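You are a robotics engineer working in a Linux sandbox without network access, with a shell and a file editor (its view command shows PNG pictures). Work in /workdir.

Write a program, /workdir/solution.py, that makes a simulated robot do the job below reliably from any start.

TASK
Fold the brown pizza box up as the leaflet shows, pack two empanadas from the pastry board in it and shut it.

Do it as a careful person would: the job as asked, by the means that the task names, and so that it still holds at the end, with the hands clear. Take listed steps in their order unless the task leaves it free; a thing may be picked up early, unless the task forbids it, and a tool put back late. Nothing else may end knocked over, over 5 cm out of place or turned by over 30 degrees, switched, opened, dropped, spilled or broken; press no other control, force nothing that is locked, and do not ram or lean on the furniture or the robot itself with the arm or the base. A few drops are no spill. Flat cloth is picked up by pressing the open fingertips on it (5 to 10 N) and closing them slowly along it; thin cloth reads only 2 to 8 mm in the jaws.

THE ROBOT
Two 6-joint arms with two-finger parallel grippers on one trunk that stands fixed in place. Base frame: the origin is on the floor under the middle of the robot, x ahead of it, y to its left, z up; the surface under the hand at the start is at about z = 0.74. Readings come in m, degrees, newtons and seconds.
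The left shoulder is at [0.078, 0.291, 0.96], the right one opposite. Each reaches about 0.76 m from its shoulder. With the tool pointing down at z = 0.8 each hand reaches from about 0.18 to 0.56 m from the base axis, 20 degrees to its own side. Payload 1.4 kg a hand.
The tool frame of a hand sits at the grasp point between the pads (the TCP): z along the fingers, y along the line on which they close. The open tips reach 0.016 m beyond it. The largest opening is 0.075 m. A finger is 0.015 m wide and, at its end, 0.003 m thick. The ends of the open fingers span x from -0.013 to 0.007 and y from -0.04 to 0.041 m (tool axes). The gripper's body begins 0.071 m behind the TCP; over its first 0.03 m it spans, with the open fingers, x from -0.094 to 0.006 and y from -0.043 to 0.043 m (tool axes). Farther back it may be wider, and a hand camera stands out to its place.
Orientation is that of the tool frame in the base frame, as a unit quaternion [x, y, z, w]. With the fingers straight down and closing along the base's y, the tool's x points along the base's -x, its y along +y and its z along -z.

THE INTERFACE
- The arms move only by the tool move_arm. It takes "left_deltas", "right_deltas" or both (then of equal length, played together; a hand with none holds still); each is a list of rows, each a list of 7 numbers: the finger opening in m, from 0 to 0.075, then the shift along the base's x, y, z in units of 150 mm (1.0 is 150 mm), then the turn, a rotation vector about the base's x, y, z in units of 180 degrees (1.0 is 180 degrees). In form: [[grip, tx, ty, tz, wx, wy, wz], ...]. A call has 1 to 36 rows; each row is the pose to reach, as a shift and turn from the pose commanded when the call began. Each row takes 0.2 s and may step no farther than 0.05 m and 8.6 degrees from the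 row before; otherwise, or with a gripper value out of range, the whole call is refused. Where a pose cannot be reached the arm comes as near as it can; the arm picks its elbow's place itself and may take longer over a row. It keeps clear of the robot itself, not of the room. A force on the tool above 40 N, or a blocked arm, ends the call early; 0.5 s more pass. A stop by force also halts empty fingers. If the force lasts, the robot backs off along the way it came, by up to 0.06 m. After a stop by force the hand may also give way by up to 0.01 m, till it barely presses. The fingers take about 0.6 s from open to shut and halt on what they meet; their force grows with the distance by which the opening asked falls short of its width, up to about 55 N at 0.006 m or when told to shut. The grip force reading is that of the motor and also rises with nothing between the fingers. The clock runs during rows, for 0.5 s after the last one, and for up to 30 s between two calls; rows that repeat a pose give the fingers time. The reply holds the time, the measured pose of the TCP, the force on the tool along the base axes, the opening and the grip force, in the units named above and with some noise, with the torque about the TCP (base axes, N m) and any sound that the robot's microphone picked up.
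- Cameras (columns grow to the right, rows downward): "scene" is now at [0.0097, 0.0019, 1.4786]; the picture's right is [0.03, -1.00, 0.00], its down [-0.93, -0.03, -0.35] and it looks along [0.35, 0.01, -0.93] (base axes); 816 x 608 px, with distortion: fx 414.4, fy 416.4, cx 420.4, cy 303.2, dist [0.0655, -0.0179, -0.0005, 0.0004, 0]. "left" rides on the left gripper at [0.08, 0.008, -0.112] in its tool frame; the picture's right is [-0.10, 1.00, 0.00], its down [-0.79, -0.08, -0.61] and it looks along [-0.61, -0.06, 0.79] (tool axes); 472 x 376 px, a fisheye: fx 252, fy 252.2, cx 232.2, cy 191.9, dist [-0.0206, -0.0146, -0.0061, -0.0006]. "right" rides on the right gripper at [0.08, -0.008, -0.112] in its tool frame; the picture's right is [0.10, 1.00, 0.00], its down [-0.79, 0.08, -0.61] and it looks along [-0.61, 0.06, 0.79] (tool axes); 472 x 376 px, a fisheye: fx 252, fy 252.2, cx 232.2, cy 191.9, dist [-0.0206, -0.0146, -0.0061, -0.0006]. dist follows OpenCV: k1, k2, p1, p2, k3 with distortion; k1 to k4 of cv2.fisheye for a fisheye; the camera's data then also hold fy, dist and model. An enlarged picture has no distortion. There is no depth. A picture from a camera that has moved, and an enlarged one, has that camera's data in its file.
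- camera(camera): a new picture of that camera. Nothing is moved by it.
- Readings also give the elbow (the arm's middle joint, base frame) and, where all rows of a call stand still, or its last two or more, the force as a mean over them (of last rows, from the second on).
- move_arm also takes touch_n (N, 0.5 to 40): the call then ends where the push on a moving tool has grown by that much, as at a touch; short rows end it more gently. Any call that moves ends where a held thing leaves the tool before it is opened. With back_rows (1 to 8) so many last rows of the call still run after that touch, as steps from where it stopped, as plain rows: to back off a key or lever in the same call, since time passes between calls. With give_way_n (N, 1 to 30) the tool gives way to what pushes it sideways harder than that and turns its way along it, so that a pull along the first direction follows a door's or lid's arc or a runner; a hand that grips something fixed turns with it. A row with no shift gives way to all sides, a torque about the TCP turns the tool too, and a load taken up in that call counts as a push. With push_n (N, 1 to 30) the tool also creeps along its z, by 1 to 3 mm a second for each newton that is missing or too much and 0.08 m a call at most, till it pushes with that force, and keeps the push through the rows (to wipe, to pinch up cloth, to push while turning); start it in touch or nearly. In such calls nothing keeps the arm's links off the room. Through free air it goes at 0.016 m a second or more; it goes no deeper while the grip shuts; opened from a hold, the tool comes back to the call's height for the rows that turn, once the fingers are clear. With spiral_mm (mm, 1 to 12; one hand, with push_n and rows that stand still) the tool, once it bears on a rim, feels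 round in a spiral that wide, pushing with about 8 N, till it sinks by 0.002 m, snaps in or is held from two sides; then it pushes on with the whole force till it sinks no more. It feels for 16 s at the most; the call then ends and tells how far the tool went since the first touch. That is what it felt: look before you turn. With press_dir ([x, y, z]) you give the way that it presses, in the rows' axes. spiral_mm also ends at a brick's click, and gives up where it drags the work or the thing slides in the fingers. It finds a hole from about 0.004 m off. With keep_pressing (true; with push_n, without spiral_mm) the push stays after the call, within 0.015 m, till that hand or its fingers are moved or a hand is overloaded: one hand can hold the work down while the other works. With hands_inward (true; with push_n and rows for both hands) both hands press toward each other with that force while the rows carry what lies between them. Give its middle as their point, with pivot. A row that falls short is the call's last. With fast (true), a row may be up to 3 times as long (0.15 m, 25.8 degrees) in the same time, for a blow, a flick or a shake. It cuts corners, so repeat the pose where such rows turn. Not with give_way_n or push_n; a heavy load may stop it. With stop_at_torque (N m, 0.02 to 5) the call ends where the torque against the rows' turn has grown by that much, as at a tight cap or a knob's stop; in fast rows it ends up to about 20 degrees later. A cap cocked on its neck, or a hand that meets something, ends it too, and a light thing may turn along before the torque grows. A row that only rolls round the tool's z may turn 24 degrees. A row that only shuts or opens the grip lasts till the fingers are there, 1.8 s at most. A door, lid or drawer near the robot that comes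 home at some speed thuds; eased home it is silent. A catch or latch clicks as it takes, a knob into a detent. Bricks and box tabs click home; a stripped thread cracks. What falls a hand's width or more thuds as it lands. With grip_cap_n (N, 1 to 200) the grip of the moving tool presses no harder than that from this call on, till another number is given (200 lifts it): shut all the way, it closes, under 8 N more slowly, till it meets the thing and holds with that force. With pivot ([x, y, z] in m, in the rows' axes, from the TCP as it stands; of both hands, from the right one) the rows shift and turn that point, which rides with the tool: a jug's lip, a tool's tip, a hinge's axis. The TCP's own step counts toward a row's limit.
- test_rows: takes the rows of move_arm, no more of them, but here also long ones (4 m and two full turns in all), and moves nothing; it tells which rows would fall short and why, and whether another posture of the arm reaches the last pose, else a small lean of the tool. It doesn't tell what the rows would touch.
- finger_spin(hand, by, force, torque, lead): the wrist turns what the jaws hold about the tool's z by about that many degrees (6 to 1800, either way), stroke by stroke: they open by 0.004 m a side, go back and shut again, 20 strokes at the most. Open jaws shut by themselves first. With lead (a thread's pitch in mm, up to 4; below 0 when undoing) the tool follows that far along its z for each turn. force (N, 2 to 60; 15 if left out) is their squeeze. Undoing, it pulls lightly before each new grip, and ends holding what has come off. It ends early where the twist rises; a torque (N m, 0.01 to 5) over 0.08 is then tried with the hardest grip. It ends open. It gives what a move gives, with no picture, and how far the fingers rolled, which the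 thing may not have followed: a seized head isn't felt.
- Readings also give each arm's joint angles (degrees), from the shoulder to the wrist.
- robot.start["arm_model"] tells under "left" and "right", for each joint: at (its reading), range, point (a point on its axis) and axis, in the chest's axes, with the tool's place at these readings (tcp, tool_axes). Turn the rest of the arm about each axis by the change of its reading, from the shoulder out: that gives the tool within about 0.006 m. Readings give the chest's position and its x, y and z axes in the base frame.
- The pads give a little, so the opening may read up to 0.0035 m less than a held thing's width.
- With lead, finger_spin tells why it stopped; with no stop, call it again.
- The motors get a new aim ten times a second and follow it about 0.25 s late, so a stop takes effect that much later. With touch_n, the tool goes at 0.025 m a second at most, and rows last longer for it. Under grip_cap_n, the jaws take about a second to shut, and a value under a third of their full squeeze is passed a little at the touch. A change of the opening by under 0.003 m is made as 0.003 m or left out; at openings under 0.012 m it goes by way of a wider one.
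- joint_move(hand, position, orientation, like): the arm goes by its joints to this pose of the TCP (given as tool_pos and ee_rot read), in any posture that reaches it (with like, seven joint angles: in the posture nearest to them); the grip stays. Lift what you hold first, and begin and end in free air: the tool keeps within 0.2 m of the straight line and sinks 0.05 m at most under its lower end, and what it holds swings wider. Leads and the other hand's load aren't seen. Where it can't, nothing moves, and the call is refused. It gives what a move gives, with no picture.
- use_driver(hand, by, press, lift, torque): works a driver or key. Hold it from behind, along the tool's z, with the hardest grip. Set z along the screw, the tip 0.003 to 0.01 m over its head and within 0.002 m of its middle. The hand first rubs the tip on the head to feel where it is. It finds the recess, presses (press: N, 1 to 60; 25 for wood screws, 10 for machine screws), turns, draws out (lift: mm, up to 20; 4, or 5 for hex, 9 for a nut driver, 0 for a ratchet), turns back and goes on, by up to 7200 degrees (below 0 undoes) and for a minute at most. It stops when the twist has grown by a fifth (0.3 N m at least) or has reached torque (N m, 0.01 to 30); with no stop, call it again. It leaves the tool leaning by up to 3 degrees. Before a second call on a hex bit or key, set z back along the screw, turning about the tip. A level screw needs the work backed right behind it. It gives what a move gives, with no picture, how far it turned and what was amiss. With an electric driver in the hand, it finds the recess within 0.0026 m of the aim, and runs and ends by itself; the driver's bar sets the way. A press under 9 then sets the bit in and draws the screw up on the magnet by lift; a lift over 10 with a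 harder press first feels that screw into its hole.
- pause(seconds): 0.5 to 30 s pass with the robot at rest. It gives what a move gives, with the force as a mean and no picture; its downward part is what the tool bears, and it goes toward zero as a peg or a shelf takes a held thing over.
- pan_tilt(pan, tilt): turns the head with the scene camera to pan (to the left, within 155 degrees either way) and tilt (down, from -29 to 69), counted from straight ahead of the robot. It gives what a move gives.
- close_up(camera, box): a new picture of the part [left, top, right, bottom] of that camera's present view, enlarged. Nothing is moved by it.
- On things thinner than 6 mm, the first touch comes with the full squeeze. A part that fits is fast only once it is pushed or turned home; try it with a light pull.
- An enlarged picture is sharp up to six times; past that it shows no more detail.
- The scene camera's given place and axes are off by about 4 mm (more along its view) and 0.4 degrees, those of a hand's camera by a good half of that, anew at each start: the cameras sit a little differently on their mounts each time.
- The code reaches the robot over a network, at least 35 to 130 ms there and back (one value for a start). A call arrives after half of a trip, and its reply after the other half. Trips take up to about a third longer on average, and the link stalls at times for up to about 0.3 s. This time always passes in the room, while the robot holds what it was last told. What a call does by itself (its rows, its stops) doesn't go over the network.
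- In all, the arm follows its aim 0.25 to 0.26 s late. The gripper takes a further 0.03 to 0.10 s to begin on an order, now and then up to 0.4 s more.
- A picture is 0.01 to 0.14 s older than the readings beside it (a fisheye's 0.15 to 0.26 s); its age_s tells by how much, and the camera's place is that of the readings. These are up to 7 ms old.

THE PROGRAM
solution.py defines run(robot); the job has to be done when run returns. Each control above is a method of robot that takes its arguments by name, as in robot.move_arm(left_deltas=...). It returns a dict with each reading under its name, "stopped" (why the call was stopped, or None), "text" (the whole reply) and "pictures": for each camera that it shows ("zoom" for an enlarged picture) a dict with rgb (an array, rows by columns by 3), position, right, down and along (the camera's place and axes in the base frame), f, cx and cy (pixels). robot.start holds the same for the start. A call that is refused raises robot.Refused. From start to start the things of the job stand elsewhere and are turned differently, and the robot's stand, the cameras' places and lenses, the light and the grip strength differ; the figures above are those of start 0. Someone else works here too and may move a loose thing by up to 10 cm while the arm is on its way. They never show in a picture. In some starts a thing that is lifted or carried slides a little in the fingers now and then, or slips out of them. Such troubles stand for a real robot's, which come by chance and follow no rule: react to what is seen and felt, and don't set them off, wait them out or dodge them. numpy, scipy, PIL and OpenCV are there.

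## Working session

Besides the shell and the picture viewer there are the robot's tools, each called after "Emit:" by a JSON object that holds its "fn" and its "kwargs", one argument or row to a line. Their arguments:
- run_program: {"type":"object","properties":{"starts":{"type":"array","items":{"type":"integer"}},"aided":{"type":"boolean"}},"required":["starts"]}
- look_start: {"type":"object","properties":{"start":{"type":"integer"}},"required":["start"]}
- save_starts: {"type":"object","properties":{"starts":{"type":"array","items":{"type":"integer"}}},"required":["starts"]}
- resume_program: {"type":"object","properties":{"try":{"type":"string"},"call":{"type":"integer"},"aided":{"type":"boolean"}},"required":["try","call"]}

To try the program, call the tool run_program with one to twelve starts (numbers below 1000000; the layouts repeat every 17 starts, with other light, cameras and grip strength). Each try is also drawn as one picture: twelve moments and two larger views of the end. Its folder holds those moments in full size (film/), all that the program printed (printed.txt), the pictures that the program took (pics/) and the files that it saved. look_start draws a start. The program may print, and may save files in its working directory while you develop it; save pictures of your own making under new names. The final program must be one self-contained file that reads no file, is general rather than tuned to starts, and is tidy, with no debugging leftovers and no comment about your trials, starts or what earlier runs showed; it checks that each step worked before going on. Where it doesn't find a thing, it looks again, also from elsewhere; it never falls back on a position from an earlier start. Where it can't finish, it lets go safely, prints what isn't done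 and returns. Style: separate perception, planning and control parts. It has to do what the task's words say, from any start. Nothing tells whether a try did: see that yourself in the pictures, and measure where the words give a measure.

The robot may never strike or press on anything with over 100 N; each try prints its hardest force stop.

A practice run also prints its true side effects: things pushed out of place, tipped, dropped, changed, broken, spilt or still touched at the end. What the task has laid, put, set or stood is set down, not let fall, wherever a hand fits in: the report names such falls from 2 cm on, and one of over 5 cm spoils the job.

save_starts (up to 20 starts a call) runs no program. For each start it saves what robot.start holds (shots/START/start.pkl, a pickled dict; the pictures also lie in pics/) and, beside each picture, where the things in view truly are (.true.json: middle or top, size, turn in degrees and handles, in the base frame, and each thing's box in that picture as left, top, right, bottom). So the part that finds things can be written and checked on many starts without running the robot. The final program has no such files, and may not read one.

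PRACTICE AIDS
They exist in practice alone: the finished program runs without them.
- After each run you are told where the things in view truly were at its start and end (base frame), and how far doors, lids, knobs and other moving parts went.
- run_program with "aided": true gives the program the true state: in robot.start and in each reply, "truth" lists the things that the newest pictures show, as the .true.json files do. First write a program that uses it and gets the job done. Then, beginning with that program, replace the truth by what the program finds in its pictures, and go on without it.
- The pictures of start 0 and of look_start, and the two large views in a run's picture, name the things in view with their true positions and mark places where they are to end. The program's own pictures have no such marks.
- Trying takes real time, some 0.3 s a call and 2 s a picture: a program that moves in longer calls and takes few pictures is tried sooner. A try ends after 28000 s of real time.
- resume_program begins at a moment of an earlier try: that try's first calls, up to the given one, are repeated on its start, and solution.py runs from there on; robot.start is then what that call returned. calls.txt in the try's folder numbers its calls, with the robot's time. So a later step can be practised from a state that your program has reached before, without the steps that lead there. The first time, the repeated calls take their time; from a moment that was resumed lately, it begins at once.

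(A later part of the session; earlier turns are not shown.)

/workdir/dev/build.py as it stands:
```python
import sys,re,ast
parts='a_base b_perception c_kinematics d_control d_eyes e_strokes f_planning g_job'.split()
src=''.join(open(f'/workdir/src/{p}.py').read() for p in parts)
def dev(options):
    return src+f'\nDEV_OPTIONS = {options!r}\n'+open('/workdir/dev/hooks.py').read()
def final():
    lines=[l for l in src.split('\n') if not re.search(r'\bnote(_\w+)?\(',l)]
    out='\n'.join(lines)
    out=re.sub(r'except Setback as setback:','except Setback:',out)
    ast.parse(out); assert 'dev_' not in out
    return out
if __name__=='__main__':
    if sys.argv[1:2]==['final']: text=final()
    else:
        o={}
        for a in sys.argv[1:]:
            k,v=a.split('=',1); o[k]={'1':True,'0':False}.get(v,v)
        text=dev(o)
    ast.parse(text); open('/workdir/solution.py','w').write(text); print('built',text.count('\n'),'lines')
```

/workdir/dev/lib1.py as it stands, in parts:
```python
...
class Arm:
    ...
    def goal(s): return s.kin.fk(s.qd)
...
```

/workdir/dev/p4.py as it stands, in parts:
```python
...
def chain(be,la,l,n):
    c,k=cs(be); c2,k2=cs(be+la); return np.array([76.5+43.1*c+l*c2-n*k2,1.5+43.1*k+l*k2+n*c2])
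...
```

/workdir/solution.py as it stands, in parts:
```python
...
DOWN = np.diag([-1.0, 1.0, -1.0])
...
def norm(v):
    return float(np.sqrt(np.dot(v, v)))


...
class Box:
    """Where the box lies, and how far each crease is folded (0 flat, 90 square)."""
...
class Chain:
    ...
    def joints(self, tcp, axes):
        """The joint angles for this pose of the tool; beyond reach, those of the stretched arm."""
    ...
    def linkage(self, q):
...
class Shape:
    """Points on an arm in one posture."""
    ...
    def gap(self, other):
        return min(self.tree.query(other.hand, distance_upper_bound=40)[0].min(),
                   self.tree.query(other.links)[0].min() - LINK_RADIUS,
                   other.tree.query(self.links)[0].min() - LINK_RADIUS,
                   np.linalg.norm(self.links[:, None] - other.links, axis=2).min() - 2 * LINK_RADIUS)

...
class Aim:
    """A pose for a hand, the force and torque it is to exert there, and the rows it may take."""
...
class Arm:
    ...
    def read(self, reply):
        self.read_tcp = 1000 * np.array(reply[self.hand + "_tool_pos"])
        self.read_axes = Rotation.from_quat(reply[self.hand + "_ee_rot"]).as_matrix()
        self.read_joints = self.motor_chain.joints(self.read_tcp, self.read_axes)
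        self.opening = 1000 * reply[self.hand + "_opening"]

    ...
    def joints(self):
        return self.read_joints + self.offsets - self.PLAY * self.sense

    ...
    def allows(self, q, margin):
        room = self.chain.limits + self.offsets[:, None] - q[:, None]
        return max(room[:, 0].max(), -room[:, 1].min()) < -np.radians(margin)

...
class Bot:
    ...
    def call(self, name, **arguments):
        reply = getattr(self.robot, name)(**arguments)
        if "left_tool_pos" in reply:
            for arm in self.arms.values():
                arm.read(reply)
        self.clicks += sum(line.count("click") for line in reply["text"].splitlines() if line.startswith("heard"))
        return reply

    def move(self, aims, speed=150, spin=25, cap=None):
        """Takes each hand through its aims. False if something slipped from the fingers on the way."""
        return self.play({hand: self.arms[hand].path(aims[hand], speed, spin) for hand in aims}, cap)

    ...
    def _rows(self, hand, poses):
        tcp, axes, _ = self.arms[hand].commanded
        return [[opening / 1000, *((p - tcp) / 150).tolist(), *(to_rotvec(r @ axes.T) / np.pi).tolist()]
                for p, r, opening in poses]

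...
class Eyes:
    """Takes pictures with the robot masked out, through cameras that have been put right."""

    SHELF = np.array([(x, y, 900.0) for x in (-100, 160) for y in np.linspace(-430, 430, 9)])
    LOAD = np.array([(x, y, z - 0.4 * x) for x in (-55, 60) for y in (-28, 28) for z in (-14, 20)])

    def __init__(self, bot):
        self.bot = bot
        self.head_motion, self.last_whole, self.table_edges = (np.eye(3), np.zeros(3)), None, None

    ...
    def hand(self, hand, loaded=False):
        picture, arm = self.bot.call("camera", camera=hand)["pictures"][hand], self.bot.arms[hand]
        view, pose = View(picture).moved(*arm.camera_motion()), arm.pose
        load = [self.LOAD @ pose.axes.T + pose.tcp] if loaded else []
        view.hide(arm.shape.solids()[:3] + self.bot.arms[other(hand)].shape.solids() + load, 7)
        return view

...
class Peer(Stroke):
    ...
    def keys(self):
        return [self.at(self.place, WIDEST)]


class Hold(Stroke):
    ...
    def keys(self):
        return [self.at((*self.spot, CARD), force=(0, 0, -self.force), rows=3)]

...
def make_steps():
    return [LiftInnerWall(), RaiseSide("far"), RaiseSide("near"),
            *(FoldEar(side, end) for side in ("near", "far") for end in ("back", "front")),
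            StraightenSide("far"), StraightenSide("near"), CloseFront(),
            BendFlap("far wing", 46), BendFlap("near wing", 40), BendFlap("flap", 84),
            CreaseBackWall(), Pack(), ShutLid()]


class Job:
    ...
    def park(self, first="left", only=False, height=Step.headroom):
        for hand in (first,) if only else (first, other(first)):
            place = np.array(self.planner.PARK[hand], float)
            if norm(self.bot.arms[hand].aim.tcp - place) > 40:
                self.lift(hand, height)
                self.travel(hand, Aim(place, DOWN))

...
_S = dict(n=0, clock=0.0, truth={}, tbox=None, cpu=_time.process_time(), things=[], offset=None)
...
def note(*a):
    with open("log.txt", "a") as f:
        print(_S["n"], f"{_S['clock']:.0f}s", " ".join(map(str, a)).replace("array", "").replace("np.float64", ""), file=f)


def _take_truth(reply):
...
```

```bash
cd /workdir && for s in 19 22 27; do python3 dev/lg.py 072_start$s | cut -c1-330; done
```

```text
== 072_start19
 RELOC@24[415 90 -5] lost@33
75 lift inner wall's edge: FirstLiftR IW:0/-0; IW:0/-0;
84 lift inner wall's edge: FirstLiftR IW:0/-0; IW:4/0;
95 lift inner wall's edge: FirstLiftR IW:0/0; IW:8/5;
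105 lift inner wall's edge: FirstLiftR IW:4/5; IW:10/8;
116 raise far side: FirstLiftL FS:2/0 FFE:-0/0 FBE:0/0; FS:0/5 FFE:-0/0 FBE:0/0;
128 raise far side: FirstLiftL FS:8/5 FFE:0/0 FBE:0/0; SB@134(se the far side the left hand cannot reach) FS:6/? FFE:-0/? FBE:-1/0;
138 raise far side: FirstLiftL FS:6/8 FFE:0/0 FBE:0/0; FS:9/12 FFE:0/0 FBE:0/0;
147 raise far side: SweepL+HoldR STOP@167 SB@167(ETBACK raise the far side a row fell short) STOP@168 SB@168( 322s SETBACK in recovery a row fell short) lost@173 FS:86/? FFE:-4/? FBE:-4/-4;
176 raise near side: RELOC@178[415 30 -5] STOP@183 SB@183(the commanded pose is now the measured one) NS:6/? NFE:-0/0 NBE:0/0;
188 raise near side: RELOC@190[415 30 -5] FirstLiftL NS:6/0! NFE:-2/0 NBE:0/0; NS:16/14 NFE:0/0 NBE:0/0;
211 raise near side: SweepR+HoldL NS:83/? NFE:-12/-11 NBE:-12/-11;
235 fold near back ear in: EarFoldL+HoldR NBE:90/88 NS:75/?;
250 fold near front ear in: EarFoldR+HoldL NFE:91/? NS:76/?;
265 fold far back ear in: EarFoldL+HoldR FBE:-4/-4 FS:82/?;
280 fold far back ear in: EarFoldL+HoldR FBE:-4/-4 FS:81/?;
295 fold far back ear in: EarFoldL+HoldR FBE:-4/-4 FS:81/?;
310 fold far back ear in: EarFoldL+HoldR FBE:-4/-4 FS:81/?; END@325 TRUE FBE=-4 FFE=-4 FS=80 IW=8 NBE=87 NFE=90 NS=76 WT=1 |402,33,11
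== 072_start22
 RELOC@25[460 90 5]
55 lift inner wall's edge: FirstLiftL IW:2/-0; SB@62(e off the table the left hand cannot reach) IW:3/?;
66 lift inner wall's edge: FirstLiftR IW:8/4; IW:10/6;
75 raise far side: RELOC@78[460 90 5] RELOC@90[460 90 5] RELOC@102[460 90 5] SB@112( raise the far side the hands cannot reach) FS:0/? FFE:-0/? FBE:0/?;
114 raise far side: RELOC@116[460 90 5] RELOC@127[460 90 5] RELOC@138[460 90 5] SB@147( raise the far side the hands cannot reach) FS:0/? FFE:0/? FBE:0/?;
149 raise far side: RELOC@151[460 90 5] RELOC@162[460 90 5] RELOC@173[460 90 5] SB@183( raise the far side the hands cannot reach) FS:0/? FFE:-0/? FBE:-0/?;
185 raise far side: RELOC@187[460 90 5] RELOC@199[460 90 5] RELOC@211[460 90 5] SB@220( raise the far side the hands cannot reach) FS:0/? FFE:0/? FBE:-1/?;
222 raise far side: RELOC@224[460 90 5] RELOC@235[460 90 5] RELOC@246[460 90 5] SB@255( raise the far side the hands cannot reach) FS:0/? FFE:-0/? FBE:-0/?;
257 raise far side: RELOC@259[460 90 5] RELOC@271[460 90 5] RELOC@282[460 90 5] SB@291( raise the far side the hands cannot reach) FS:0/? FFE:-0/? FBE:-0/?;
293 raise far side: RELOC@295[460 90 5] RELOC@306[460 90 5] RELOC@317[460 90 5] SB@326( raise the far side the hands cannot reach) FS:0/? FFE:-0/? FBE:-0/?;
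328 raise far side: RELOC@330[460 90 5] RELOC@341[460 90 5] RELOC@352[460 90 5] SB@361( raise the far side the hands cannot reach) FS:0/? FFE:-0/? FBE:-0/?; END@363 TRUE IW=6 WT=2 |467,84,-8
== 072_start27
 RELOC@26[325 120 5]
54 lift inner wall's edge: FirstLiftR IW:0/0; IW:4/2;
65 lift inner wall's edge: FirstLiftR IW:2/2; IW:13/16;
73 raise far side: FirstLiftL FS:19/0! FFE:-3/0 FBE:0/0; FS:0/0 FFE:0/0 FBE:-1/0;
85 raise far side: FirstLiftL FS:2/0 FFE:0/0 FBE:0/0; FS:2/1 FFE:-1/0 FBE:-0/0;
96 raise far side: FirstLiftL FS:0/1 FFE:-0/0 FBE:-1/0; FS:4/4 FFE:0/0 FBE:-0/0;
105 raise far side: FirstLiftL FS:4/4 FFE:0/0 FBE:0/0; STOP@111 SB@111(the commanded pose is now the measured one) FS:4/? FFE:0/? FBE:0/0;
115 raise far side: FirstLiftL FS:6/6 FFE:0/0 FBE:0/0; FS:4/5 FFE:0/0 FBE:0/0;
124 raise far side: FirstLiftL FS:12/5! FFE:0/0 FBE:0/0; FS:4/4 FFE:0/0 FBE:0/0;
135 raise far side: FirstLiftL FS:6/4 FFE:-0/0 FBE:0/0; FS:8/6 FFE:0/0 FBE:0/0;
146 raise far side: RELOC@149[325 120 5] SweepL+HoldR FS:82/? FFE:-1/? FBE:-0/-1;
184 raise near side: RELOC@186[385 240 5] lost@195 FirstLiftL NS:8/0! NFE:-4/0 NBE:0/0; STOP@205 SB@205(TBACK raise the near side a row fell short) NS:0/0 NFE:-4/? NBE:-0/0;
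209 raise near side: FirstLiftL NS:4/0 NFE:0/0 NBE:0/0; STOP@216 SB@216(the commanded pose is now the measured one) NS:0/0 NFE:-2/? NBE:0/0;
220 raise near side: FirstLiftL NS:8/0! NFE:-4/0 NBE:0/0; NS:10/10 NFE:0/0 NBE:0/0;
231 raise near side: SweepR+HoldL STOP@252 SB@252(TBACK raise the near side a row fell short) NS:87/89 NFE:-36/? NBE:-35/-36;
258 fold near back ear in: EarFoldL+HoldR STOP@264 SB@264(the commanded pose is now the measured one) NBE:-36/-36 NS:81/83;
270 fold near back ear in: EarFoldL+HoldR NBE:2/5 NS:82/82;
285 fold near back ear in: EarFoldL+HoldR NBE:2/5 NS:82/83;
300 fold near back ear in: EarFoldL+HoldR NBE:2/5 NS:82/83; END@314 TRUE FBE=-1 FFE=-1 FS=76 IW=16 NBE=5 NFE=-36 NS=83 WT=1 |368,204,10
```

```bash
cd /workdir && python3 dev/lg.py 072_start19 265 278 | cut -c1-150; python3 dev/lg.py 072_start27 270 283| cut -c1-150;  python3 dev/lg.py 072_start18 186 212| cut -c1-150; python3 dev/lg.py 072_start20 85 107| cut -c1-120
```

```text
== 072_start19
265 LOOK [396.9 34.8 11.1] NFE:91/? NS:76/? err[-6.1 1.8 -0.9]
265 STEP fold the far back ear in box [396.9 34.8 11.1] FBE=-4 FFE=-4 FS=85 IW=8 NBE=88 NFE=90 NS=76 TRUE FBE=-4 FFE=-4 FS=84 IW=8 NBE=88 NFE=90 NS=76
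265 strokes (EarFold(left, 250, [-9 22]), Hold(right, 230, [0 -10]))
267 GLANCE RIGHT [396.9 34.8 11.9] err[-6.1 1.8 -0.1]
268 Hold r [-3 -94 0.3] > [0 -95 3] F [0 0 -20] o0 |403,33,12
270 GLANCE LEFT [398.4 36.3 10.7] err[-4.6 3.3 -1.3]
271 EarFold l [98.1 117.8 3.8] > [102 114 11] F [0 0 0] o0 |403,33,12
273 EarFold l [33.7 74 11.4] > [36 78 11] F [0 -1 0] o0 |403,33,12
274 EarFold l [75.5 26 18.6] > [68 30 11] F [1 0 0] o0 FS=81 |403,33,12
275 EarFold l [39.7 92.9 86.9] > [42 96 85] F [0 -1 0] o0 |403,33,12
== 072_start27
270 empanadas [(([261.8, -199.7]), (754.0), 92), (([353.6, -181.9]), (754.0), 102)] TRUE [(([257., -207., 769]), 95), (([348., -188., 769]), 107)]
270 STEP fold the near back ear in box [372.7 209.6 9.3] FBE=-1 FFE=-1 FS=80 IW=16 NBE=-36 NFE=-36 NS=83 TRUE FBE=-1 FFE=-1 FS=76 IW=16 NBE=-36 NFE=-3
270 strokes (EarFold(left, 250, [0 0]), Hold(right, 180, [0 -25]))
272 GLANCE RIGHT [376.2 206.6 9.6] err[9.2 3.6 0.6]
273 Hold r [-4.3 -100.4 -4.1] > [0 -95 3] F [0 0 -20] o0 NBE=-36 NS=83 |367,203,10
275 GLANCE LEFT [372.3 211.6 9.2] err[5.3 7.6 -0.8]
276 EarFold l [-118.3 97.3 12.6] > [-120 96 11] F [0 0 0] o0 NBE=-24 NS=82 |367,204,10
278 EarFold l [-32 70.5 12.8] > [-37 78 11] F [0 -1 0] o0 NBE=5 |367,204,10
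279 EarFold l [-77.6 28.3 10.8] > [-68 30 11] F [-1 0 0] o0 |367,204,10
280 EarFold l [-35.5 90.5 87.6] > [-42 96 85] F [0 -1 0] o0 |367,204,10
== 072_start18
186 GLANCE RIGHT [382.6 131 25.4] err[5.6 -3 0.4]
187 Hold r [-9.5 -95.9 -3.2] > [0 -95 3] F [0 0 -20] o0 |377,134,25
189 GLANCE LEFT [382.2 131.4 24.5] err[5.2 -2.6 -0.5]
190 EarFold l [101.1 113.6 9] > [106 112 11] F [0 0 0] o0 |377,134,25
192 EarFold l [33.4 71.8 12.4] > [36 78 11] F [0 -1 0] o0 FBE=32 |377,134,25
193 EarFold l [75.3 22.7 15.9] > [68 30 11] F [1 0 0] o0 |377,134,25
194 EarFold l [40.4 91.3 84.7] > [42 96 85] F [0 -1 0] o0 FBE=26 |377,134,25
199 LOOK [382.4 131 24.6] FBE:26/26 FS:85/84 err[5.4 -3 -0.4]
199 STEP fold the far back ear in box [382.4 131 24.6] FBE=26 FFE=-9 FS=84 IW=7 NBE=90 NFE=89 NS=74 TRUE FBE=26 FFE=-9 FS=84 IW=7 NBE=90 NFE=89 NS=74 
199 strokes (EarFold(left, 250, [0 0]), Hold(right, 180, [0 -25]))
201 GLANCE RIGHT [382.2 131.9 25] err[5.2 -2.1 0]
202 Hold r [-1.9 -96 -2.8] > [0 -95 3] F [0 0 -20] o0 |377,134,25
204 GLANCE LEFT [383.1 131.5 24.6] err[6.1 -2.5 -0.4]
205 EarFold l [77 120.3 9.9] > [79 119 11] F [0 0 0] o0 |377,134,25
207 EarFold l [28.7 75.4 12.1] > [37 77 11] F [0 -1 0] o0 FBE=79 FS=81 |377,134,25
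208 EarFold l [65.7 17.4 16.2] > [68 30 11] F [1 0 0] o0 FBE=156 FFE=-8 FS=61 |377,134,25
209 EarFold l [40.8 89.5 88] > [42 96 85] F [0 -1 0] o0 FBE=80 FS=68 |377,134,25
== 072_start20
85 GLANCE LEFT [388.3 133.2 -6.3] FS:3/6 FFE:-2/0 FBE:-0/0 err[-4.7 -5.8 0.7]
85 STEP raise the far side box [388.3 133.2 -6.3] FS=6 IW=6 TRUE FS=6 IW=6 WT=3 |393,139,-7
85 strokes (Sweep(left, 90, [0 0]), Hold(right, 270, [-20 -25]))
88 GLANCE RIGHT [390.3 141.7 -6.7] err[-2.7 2.7 0.3]
89 Hold r [-24.9 -27.6 -6.2] > [-20 -15 3] F [0 0 -24] o0 |393,139,-7
91 GLANCE LEFT [394.1 136.9 -6.7] err[1.1 -2.1 0.3]
92 Sweep l [133.7 10.3 7.4] > [138 10 9] F [0 0 0] o0 |393,139,-7
94 Sweep l [119.7 11.8 1.8] > [127 10 0] F [-6 0 0] o0 FS=7 |393,139,-7
95 Sweep l [117.7 11.7 13.3] > [121 10 18] F [-7 0 -1] o0 FS=23 |393,139,-7
96 Sweep l [109.7 11.8 25.9] > [108 10 31] F [-4 0 -2] o0 FS=42 |393,139,-7
97 Sweep l [104 12.3 32.1] > [100 10 35] F [-3 0 -1] o0 FS=54 |393,139,-7
98 Sweep l [85.5 12.8 40.1] > [84 10 33] F [-4 0 0] o0 FS=81 |393,139,-7
99 Sweep l [69.8 12.8 38.8] > [71 10 31] F [-4 0 -1] o0 FS=102 |393,139,-7
100 Sweep l [62.8 12.6 32.3] > [62 10 26] F [-3 0 -2] o0 FS=115 |393,139,-7
101 Sweep l [52.8 12.8 26] > [59 10 23] F [-4 0 -4] o0 FBE=-1 FFE=-1 FS=135 |393,139,-7
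102 Sweep l [53.4 12.3 24.3] > [53 10 18] F [-2 0 -8] o0 FBE=-3 FFE=-3 FS=136 |393,139,-7
103 Sweep l [51.9 12.3 22.8] > [53 10 18] F [-3 0 -11] o0 FBE=-6 FFE=-6 FS=138 |393,139,-7
104 Sweep l [50.4 12.2 21.7] > [53 10 18] F [-3 0 -14] o0 FBE=-12 FFE=-12 FS=140 |393,139,-7
105 Sweep l [49.2 12.3 20.2] > [53 10 18] F [-4 0 -17] o0 FBE=-16 FFE=-16 FS=142 |393,139,-7
106 Sweep l [100.5 11.8 85.7] > [97 10 80] F [0 0 0] o0 FBE=-3 FFE=-3 FS=81 |393,140,-7
```

```bash
cd /workdir
cat > dev/probe1.py <<'E'
import re as _re
class _Free:
    def clear_of(s,*a): return True
    def on_table(s,*a): return True
def run(robot):
    _S["robot"]=robot; _take_truth(robot.start)
    rng=np.random.default_rng(int(abs(robot.start['left_tool_pos'][0])*1e6)); job=Job(robot); job.park(); bot=job.bot; P=job.planner; P.surroundings=_Free()
    needs,angles=[],{}
    for step in make_steps():
        needs+=[(step.teams,{**angles,**stage}) for stage in step.stages]; angles={**angles,**step.result}
    def rows(hand,aims,n=9):
        arm=bot.arms[hand]; qs=[arm.chain.joints(a.tcp,a.axes) for a in aims]
        if not all(arm.allows(q,2) for q in qs): return None
        up=arm.chain.joints(aims[0].tcp+90*Z,aims[0].axes); up=up if arm.allows(up,2) else qs[0]
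        lead=[arm.goal[0]+t*(up-arm.goal[0]) for t in np.arange(1,n)/(n-1)]
        qs=lead+qs; L=[arm.chain.linkage(q) for q in qs]
        return qs,bot._rows(hand,[(l.tcp,l.axes,float(np.clip(aims[0].opening,0,75))) for l in L])
    out=[]; t0=_time.time(); shown=0
    while len(out)<520 and _time.time()-t0<900:
        teams,ang=needs[rng.integers(len(needs))]; box=Box((rng.uniform(300,470),rng.uniform(0,240),740),rng.uniform(-25,35),ang)
        T=teams(box); team=T[rng.integers(len(T))]; pair=len(out)%5<3
        if pair and len(team)<2: continue
        strokes=[role[rng.integers(len(role))] for role in team]; keys=[s.keys() for s in strokes]; k=rng.integers(len(keys[0]))
        aims={s.hand:K[min(k,len(K)-1)] for s,K in zip(strokes,keys)}
        if not pair: h=list(aims)[rng.integers(len(aims))]; aims={h:aims[h]}
        def shapes(d): return {h:Shape(bot.arms[h].chain.linkage(bot.arms[h].chain.joints(a.tcp+d*way[h],a.axes)),a.opening) for h,a in aims.items()}
        if pair:
            w=aims['left'].tcp-aims['right'].tcp; w[2]=0; w=w/norm(w)+0.5*Y; w/=norm(w); way={'left':w/2,'right':-w/2}; gap=lambda s:s['left'].gap(s['right'])
        else:
            way={h:X}; gap=lambda s:min(s[h].shelf_gap,s[h].hand[:,0].min()-120)
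        d=120
        while d>-200 and gap(shapes(d))>5: d-=10
        if d in(120,-200): continue
        ds=d+np.linspace(80,-24,27)
        R={h:rows(h,[Aim(a.tcp+x*way[h],a.axes,a.opening) for x in ds]) for h,a in aims.items()}
        if any(r is None for r in R.values()): continue
        try: text=robot.test_rows(**{h+'_deltas':r[1] for h,r in R.items()})['text']
        except robot.Refused as e: note('refused',e); continue
        if shown<4: note('TEXT',text); shown+=1
        out.append(dict(q={h:r[0] for h,r in R.items()},opening={h:a.opening for h,a in aims.items()},text=text,kinds=[type(s).__name__ for s in strokes],park={h:a.goal[0] for h,a in bot.arms.items()}))
    _pickle.dump((out,{k:v for k,v in robot.start.items() if k!='pictures'}),open('probe.pkl','wb'))
    # a real short row, to see what becomes of the command
    bot.move({'left':[Aim(np.array([350,130,900.]),DOWN)],'right':[Aim(np.array([350,-130,900.]),DOWN)]})
    def show(tag,r): note(tag,r['text'][:420].replace('\n',' | '),1000*np.array(r['left_tool_pos']),1000*np.array(r['right_tool_pos']))
    note('commanded',bot.arms['left'].commanded[0],bot.arms['right'].commanded[0])
    show('still',robot.move_arm(left_deltas=[[0]*7]*2))
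    show('short',robot.move_arm(left_deltas=[[0,0,-k*.2,0,0,0,0] for k in range(1,9)]))
    show('still',robot.move_arm(left_deltas=[[0]*7]*2,right_deltas=[[0]*7]*2))
    show('back',robot.move_arm(left_deltas=[[0,0,k*.2,0,0,0,0] for k in range(1,5)]))
E
python3 dev/build.py views=0 && cat dev/probe1.py >> solution.py && python3 -c "import ast;ast.parse(open('/workdir/solution.py').read())"
```

```text
built 2600 lines
```

```bash
cd /workdir && wc -l src/*.py dev/*.py solution.py && cat dev/probe1.py
```

```text
   187 src/a_base.py
   401 src/b_perception.py
   141 src/c_kinematics.py
   251 src/d_control.py
   114 src/d_eyes.py
   663 src/e_strokes.py
   175 src/f_planning.py
   493 src/g_job.py
    37 dev/an1.py
    26 dev/an2.py
    13 dev/an3.py
    29 dev/an4.py
    30 dev/an5.py
    10 dev/an6.py
    13 dev/an7.py
    19 dev/build.py
    38 dev/cal1.py
    15 dev/clear.py
     8 dev/crop.py
    20 dev/dry.py
    83 dev/dry2.py
    13 dev/e1.py
    17 dev/e10.py
    32 dev/e11.py
    31 dev/e12.py
     8 dev/e13.py
     9 dev/e14.py
    14 dev/e15.py
    26 dev/e16.py
    17 dev/e17.py
    31 dev/e18.py
    11 dev/e19.py
    19 dev/e2.py
    19 dev/e20.py
     9 dev/e21.py
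    12 dev/e22.py
    10 dev/e23.py
    16 dev/e24.py
    11 dev/e25.py
    11 dev/e26.py
     7 dev/e27.py
    20 dev/e28.py
    12 dev/e29.py
    15 dev/e3.py
    11 dev/e30.py
     5 dev/e31.py
     6 dev/e32.py
    14 dev/e33.py
    11 dev/e34.py
    12 dev/e35.py
     9 dev/e36.py
    20 dev/e37.py
    13 dev/e38.py
    19 dev/e39.py
    20 dev/e4.py
    10 dev/e40.py
    11 dev/e41.py
    11 dev/e42.py
    18 dev/e43.py
     9 dev/e44.py
    12 dev/e45.py
    33 dev/e46.py
    14 dev/e47.py
    15 dev/e48.py
    12 dev/e49.py
    15 dev/e5.py
     2 dev/e50.py
    16 dev/e6.py
    12 dev/e7.py
    11 dev/e8.py
    25 dev/e9.py
    72 dev/env.py
    45 dev/flat.py
    20 dev/geom.py
   173 dev/hooks.py
    28 dev/kin.py
    20 dev/lg.py
    88 dev/lib0.py
   204 dev/lib1.py
    37 dev/p2.py
    58 dev/p3.py
    41 dev/p4.py
    45 dev/p5.py
   121 dev/plan.py
    48 dev/prim.py
    60 dev/prim_pinch.py
    47 dev/prim_two.py
    49 dev/probe1.py
    31 dev/reach1.py
    23 dev/rect.py
    20 dev/sheet.py
     8 dev/sub.py
    12 dev/t1.py
    11 dev/t10.py
    24 dev/t2.py
     7 dev/t3.py
    13 dev/t4.py
     5 dev/t5.py
     6 dev/t6.py
    17 dev/t7.py
    12 dev/t8.py
    19 dev/t9.py
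    23 dev/top.py
  2649 solution.py
  7538 total
import re as _re
class _Free:
    def clear_of(s,*a): return True
    def on_table(s,*a): return True
def run(robot):
    _S["robot"]=robot; _take_truth(robot.start)
    rng=np.random.default_rng(int(abs(robot.start['left_tool_pos'][0])*1e6)); job=Job(robot); job.park(); bot=job.bot; P=job.planner; P.surroundings=_Free()
    needs,angles=[],{}
    for step in make_steps():
        needs+=[(step.teams,{**angles,**stage}) for stage in step.stages]; angles={**angles,**step.result}
    def rows(hand,aims,n=9):
        arm=bot.arms[hand]; qs=[arm.chain.joints(a.tcp,a.axes) for a in aims]
        if not all(arm.allows(q,2) for q in qs): return None
        up=arm.chain.joints(aims[0].tcp+90*Z,aims[0].axes); up=up if arm.allows(up,2) else qs[0]
        lead=[arm.goal[0]+t*(up-arm.goal[0]) for t in np.arange(1,n)/(n-1)]
        qs=lead+qs; L=[arm.chain.linkage(q) for q in qs]
        return qs,bot._rows(hand,[(l.tcp,l.axes,float(np.clip(aims[0].opening,0,75))) for l in L])
    out=[]; t0=_time.time(); shown=0
    while len(out)<520 and _time.time()-t0<900:
        teams,ang=needs[rng.integers(len(needs))]; box=Box((rng.uniform(300,470),rng.uniform(0,240),740),rng.uniform(-25,35),ang)
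        T=teams(box); team=T[rng.integers(len(T))]; pair=len(out)%5<3
        if pair and len(team)<2: continue
        strokes=[role[rng.integers(len(role))] for role in team]; keys=[s.keys() for s in strokes]; k=rng.integers(len(keys[0]))
        aims={s.hand:K[min(k,len(K)-1)] for s,K in zip(strokes,keys)}
        if not pair: h=list(aims)[rng.integers(len(aims))]; aims={h:aims[h]}
        def shapes(d): return {h:Shape(bot.arms[h].chain.linkage(bot.arms[h].chain.joints(a.tcp+d*way[h],a.axes)),a.opening) for h,a in aims.items()}
        if pair:
            w=aims['left'].tcp-aims['right'].tcp; w[2]=0; w=w/norm(w)+0.5*Y; w/=norm(w); way={'left':w/2,'right':-w/2}; gap=lambda s:s['left'].gap(s['right'])
        else:
            way={h:X}; gap=lambda s:min(s[h].shelf_gap,s[h].hand[:,0].min()-120)
        d=120
        while d>-200 and gap(shapes(d))>5: d-=10
        if d in(120,-200): continue
        ds=d+np.linspace(80,-24,27)
        R={h:rows(h,[Aim(a.tcp+x*way[h],a.axes,a.opening) for x in ds]) for h,a in aims.items()}
        if any(r is None for r in R.values()): continue
        try: text=robot.test_rows(**{h+'_deltas':r[1] for h,r in R.items()})['text']
        except robot.Refused as e: note('refused',e); continue
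        if shown<4: note('TEXT',text); shown+=1
        out.append(dict(q={h:r[0] for h,r in R.items()},opening={h:a.opening for h,a in aims.items()},text=text,kinds=[type(s).__name__ for s in strokes],park={h:a.goal[0] for h,a in bot.arms.items()}))
    _pickle.dump((out,{k:v for k,v in robot.start.items() if k!='pictures'}),open('probe.pkl','wb'))
    # a real short row, to see what becomes of the command
    bot.move({'left':[Aim(np.array([350,130,900.]),DOWN)],'right':[Aim(np.array([350,-130,900.]),DOWN)]})
    def show(tag,r): note(tag,r['text'][:420].replace('\n',' | '),1000*np.array(r['left_tool_pos']),1000*np.array(r['right_tool_pos']))
    note('commanded',bot.arms['left'].commanded[0],bot.arms['right'].commanded[0])
    show('still',robot.move_arm(left_deltas=[[0]*7]*2))
    show('short',robot.move_arm(left_deltas=[[0,0,-k*.2,0,0,0,0] for k in range(1,9)]))
    show('still',robot.move_arm(left_deltas=[[0]*7]*2,right_deltas=[[0]*7]*2))
    show('back',robot.move_arm(left_deltas=[[0,0,k*.2,0,0,0,0] for k in range(1,5)]))
```

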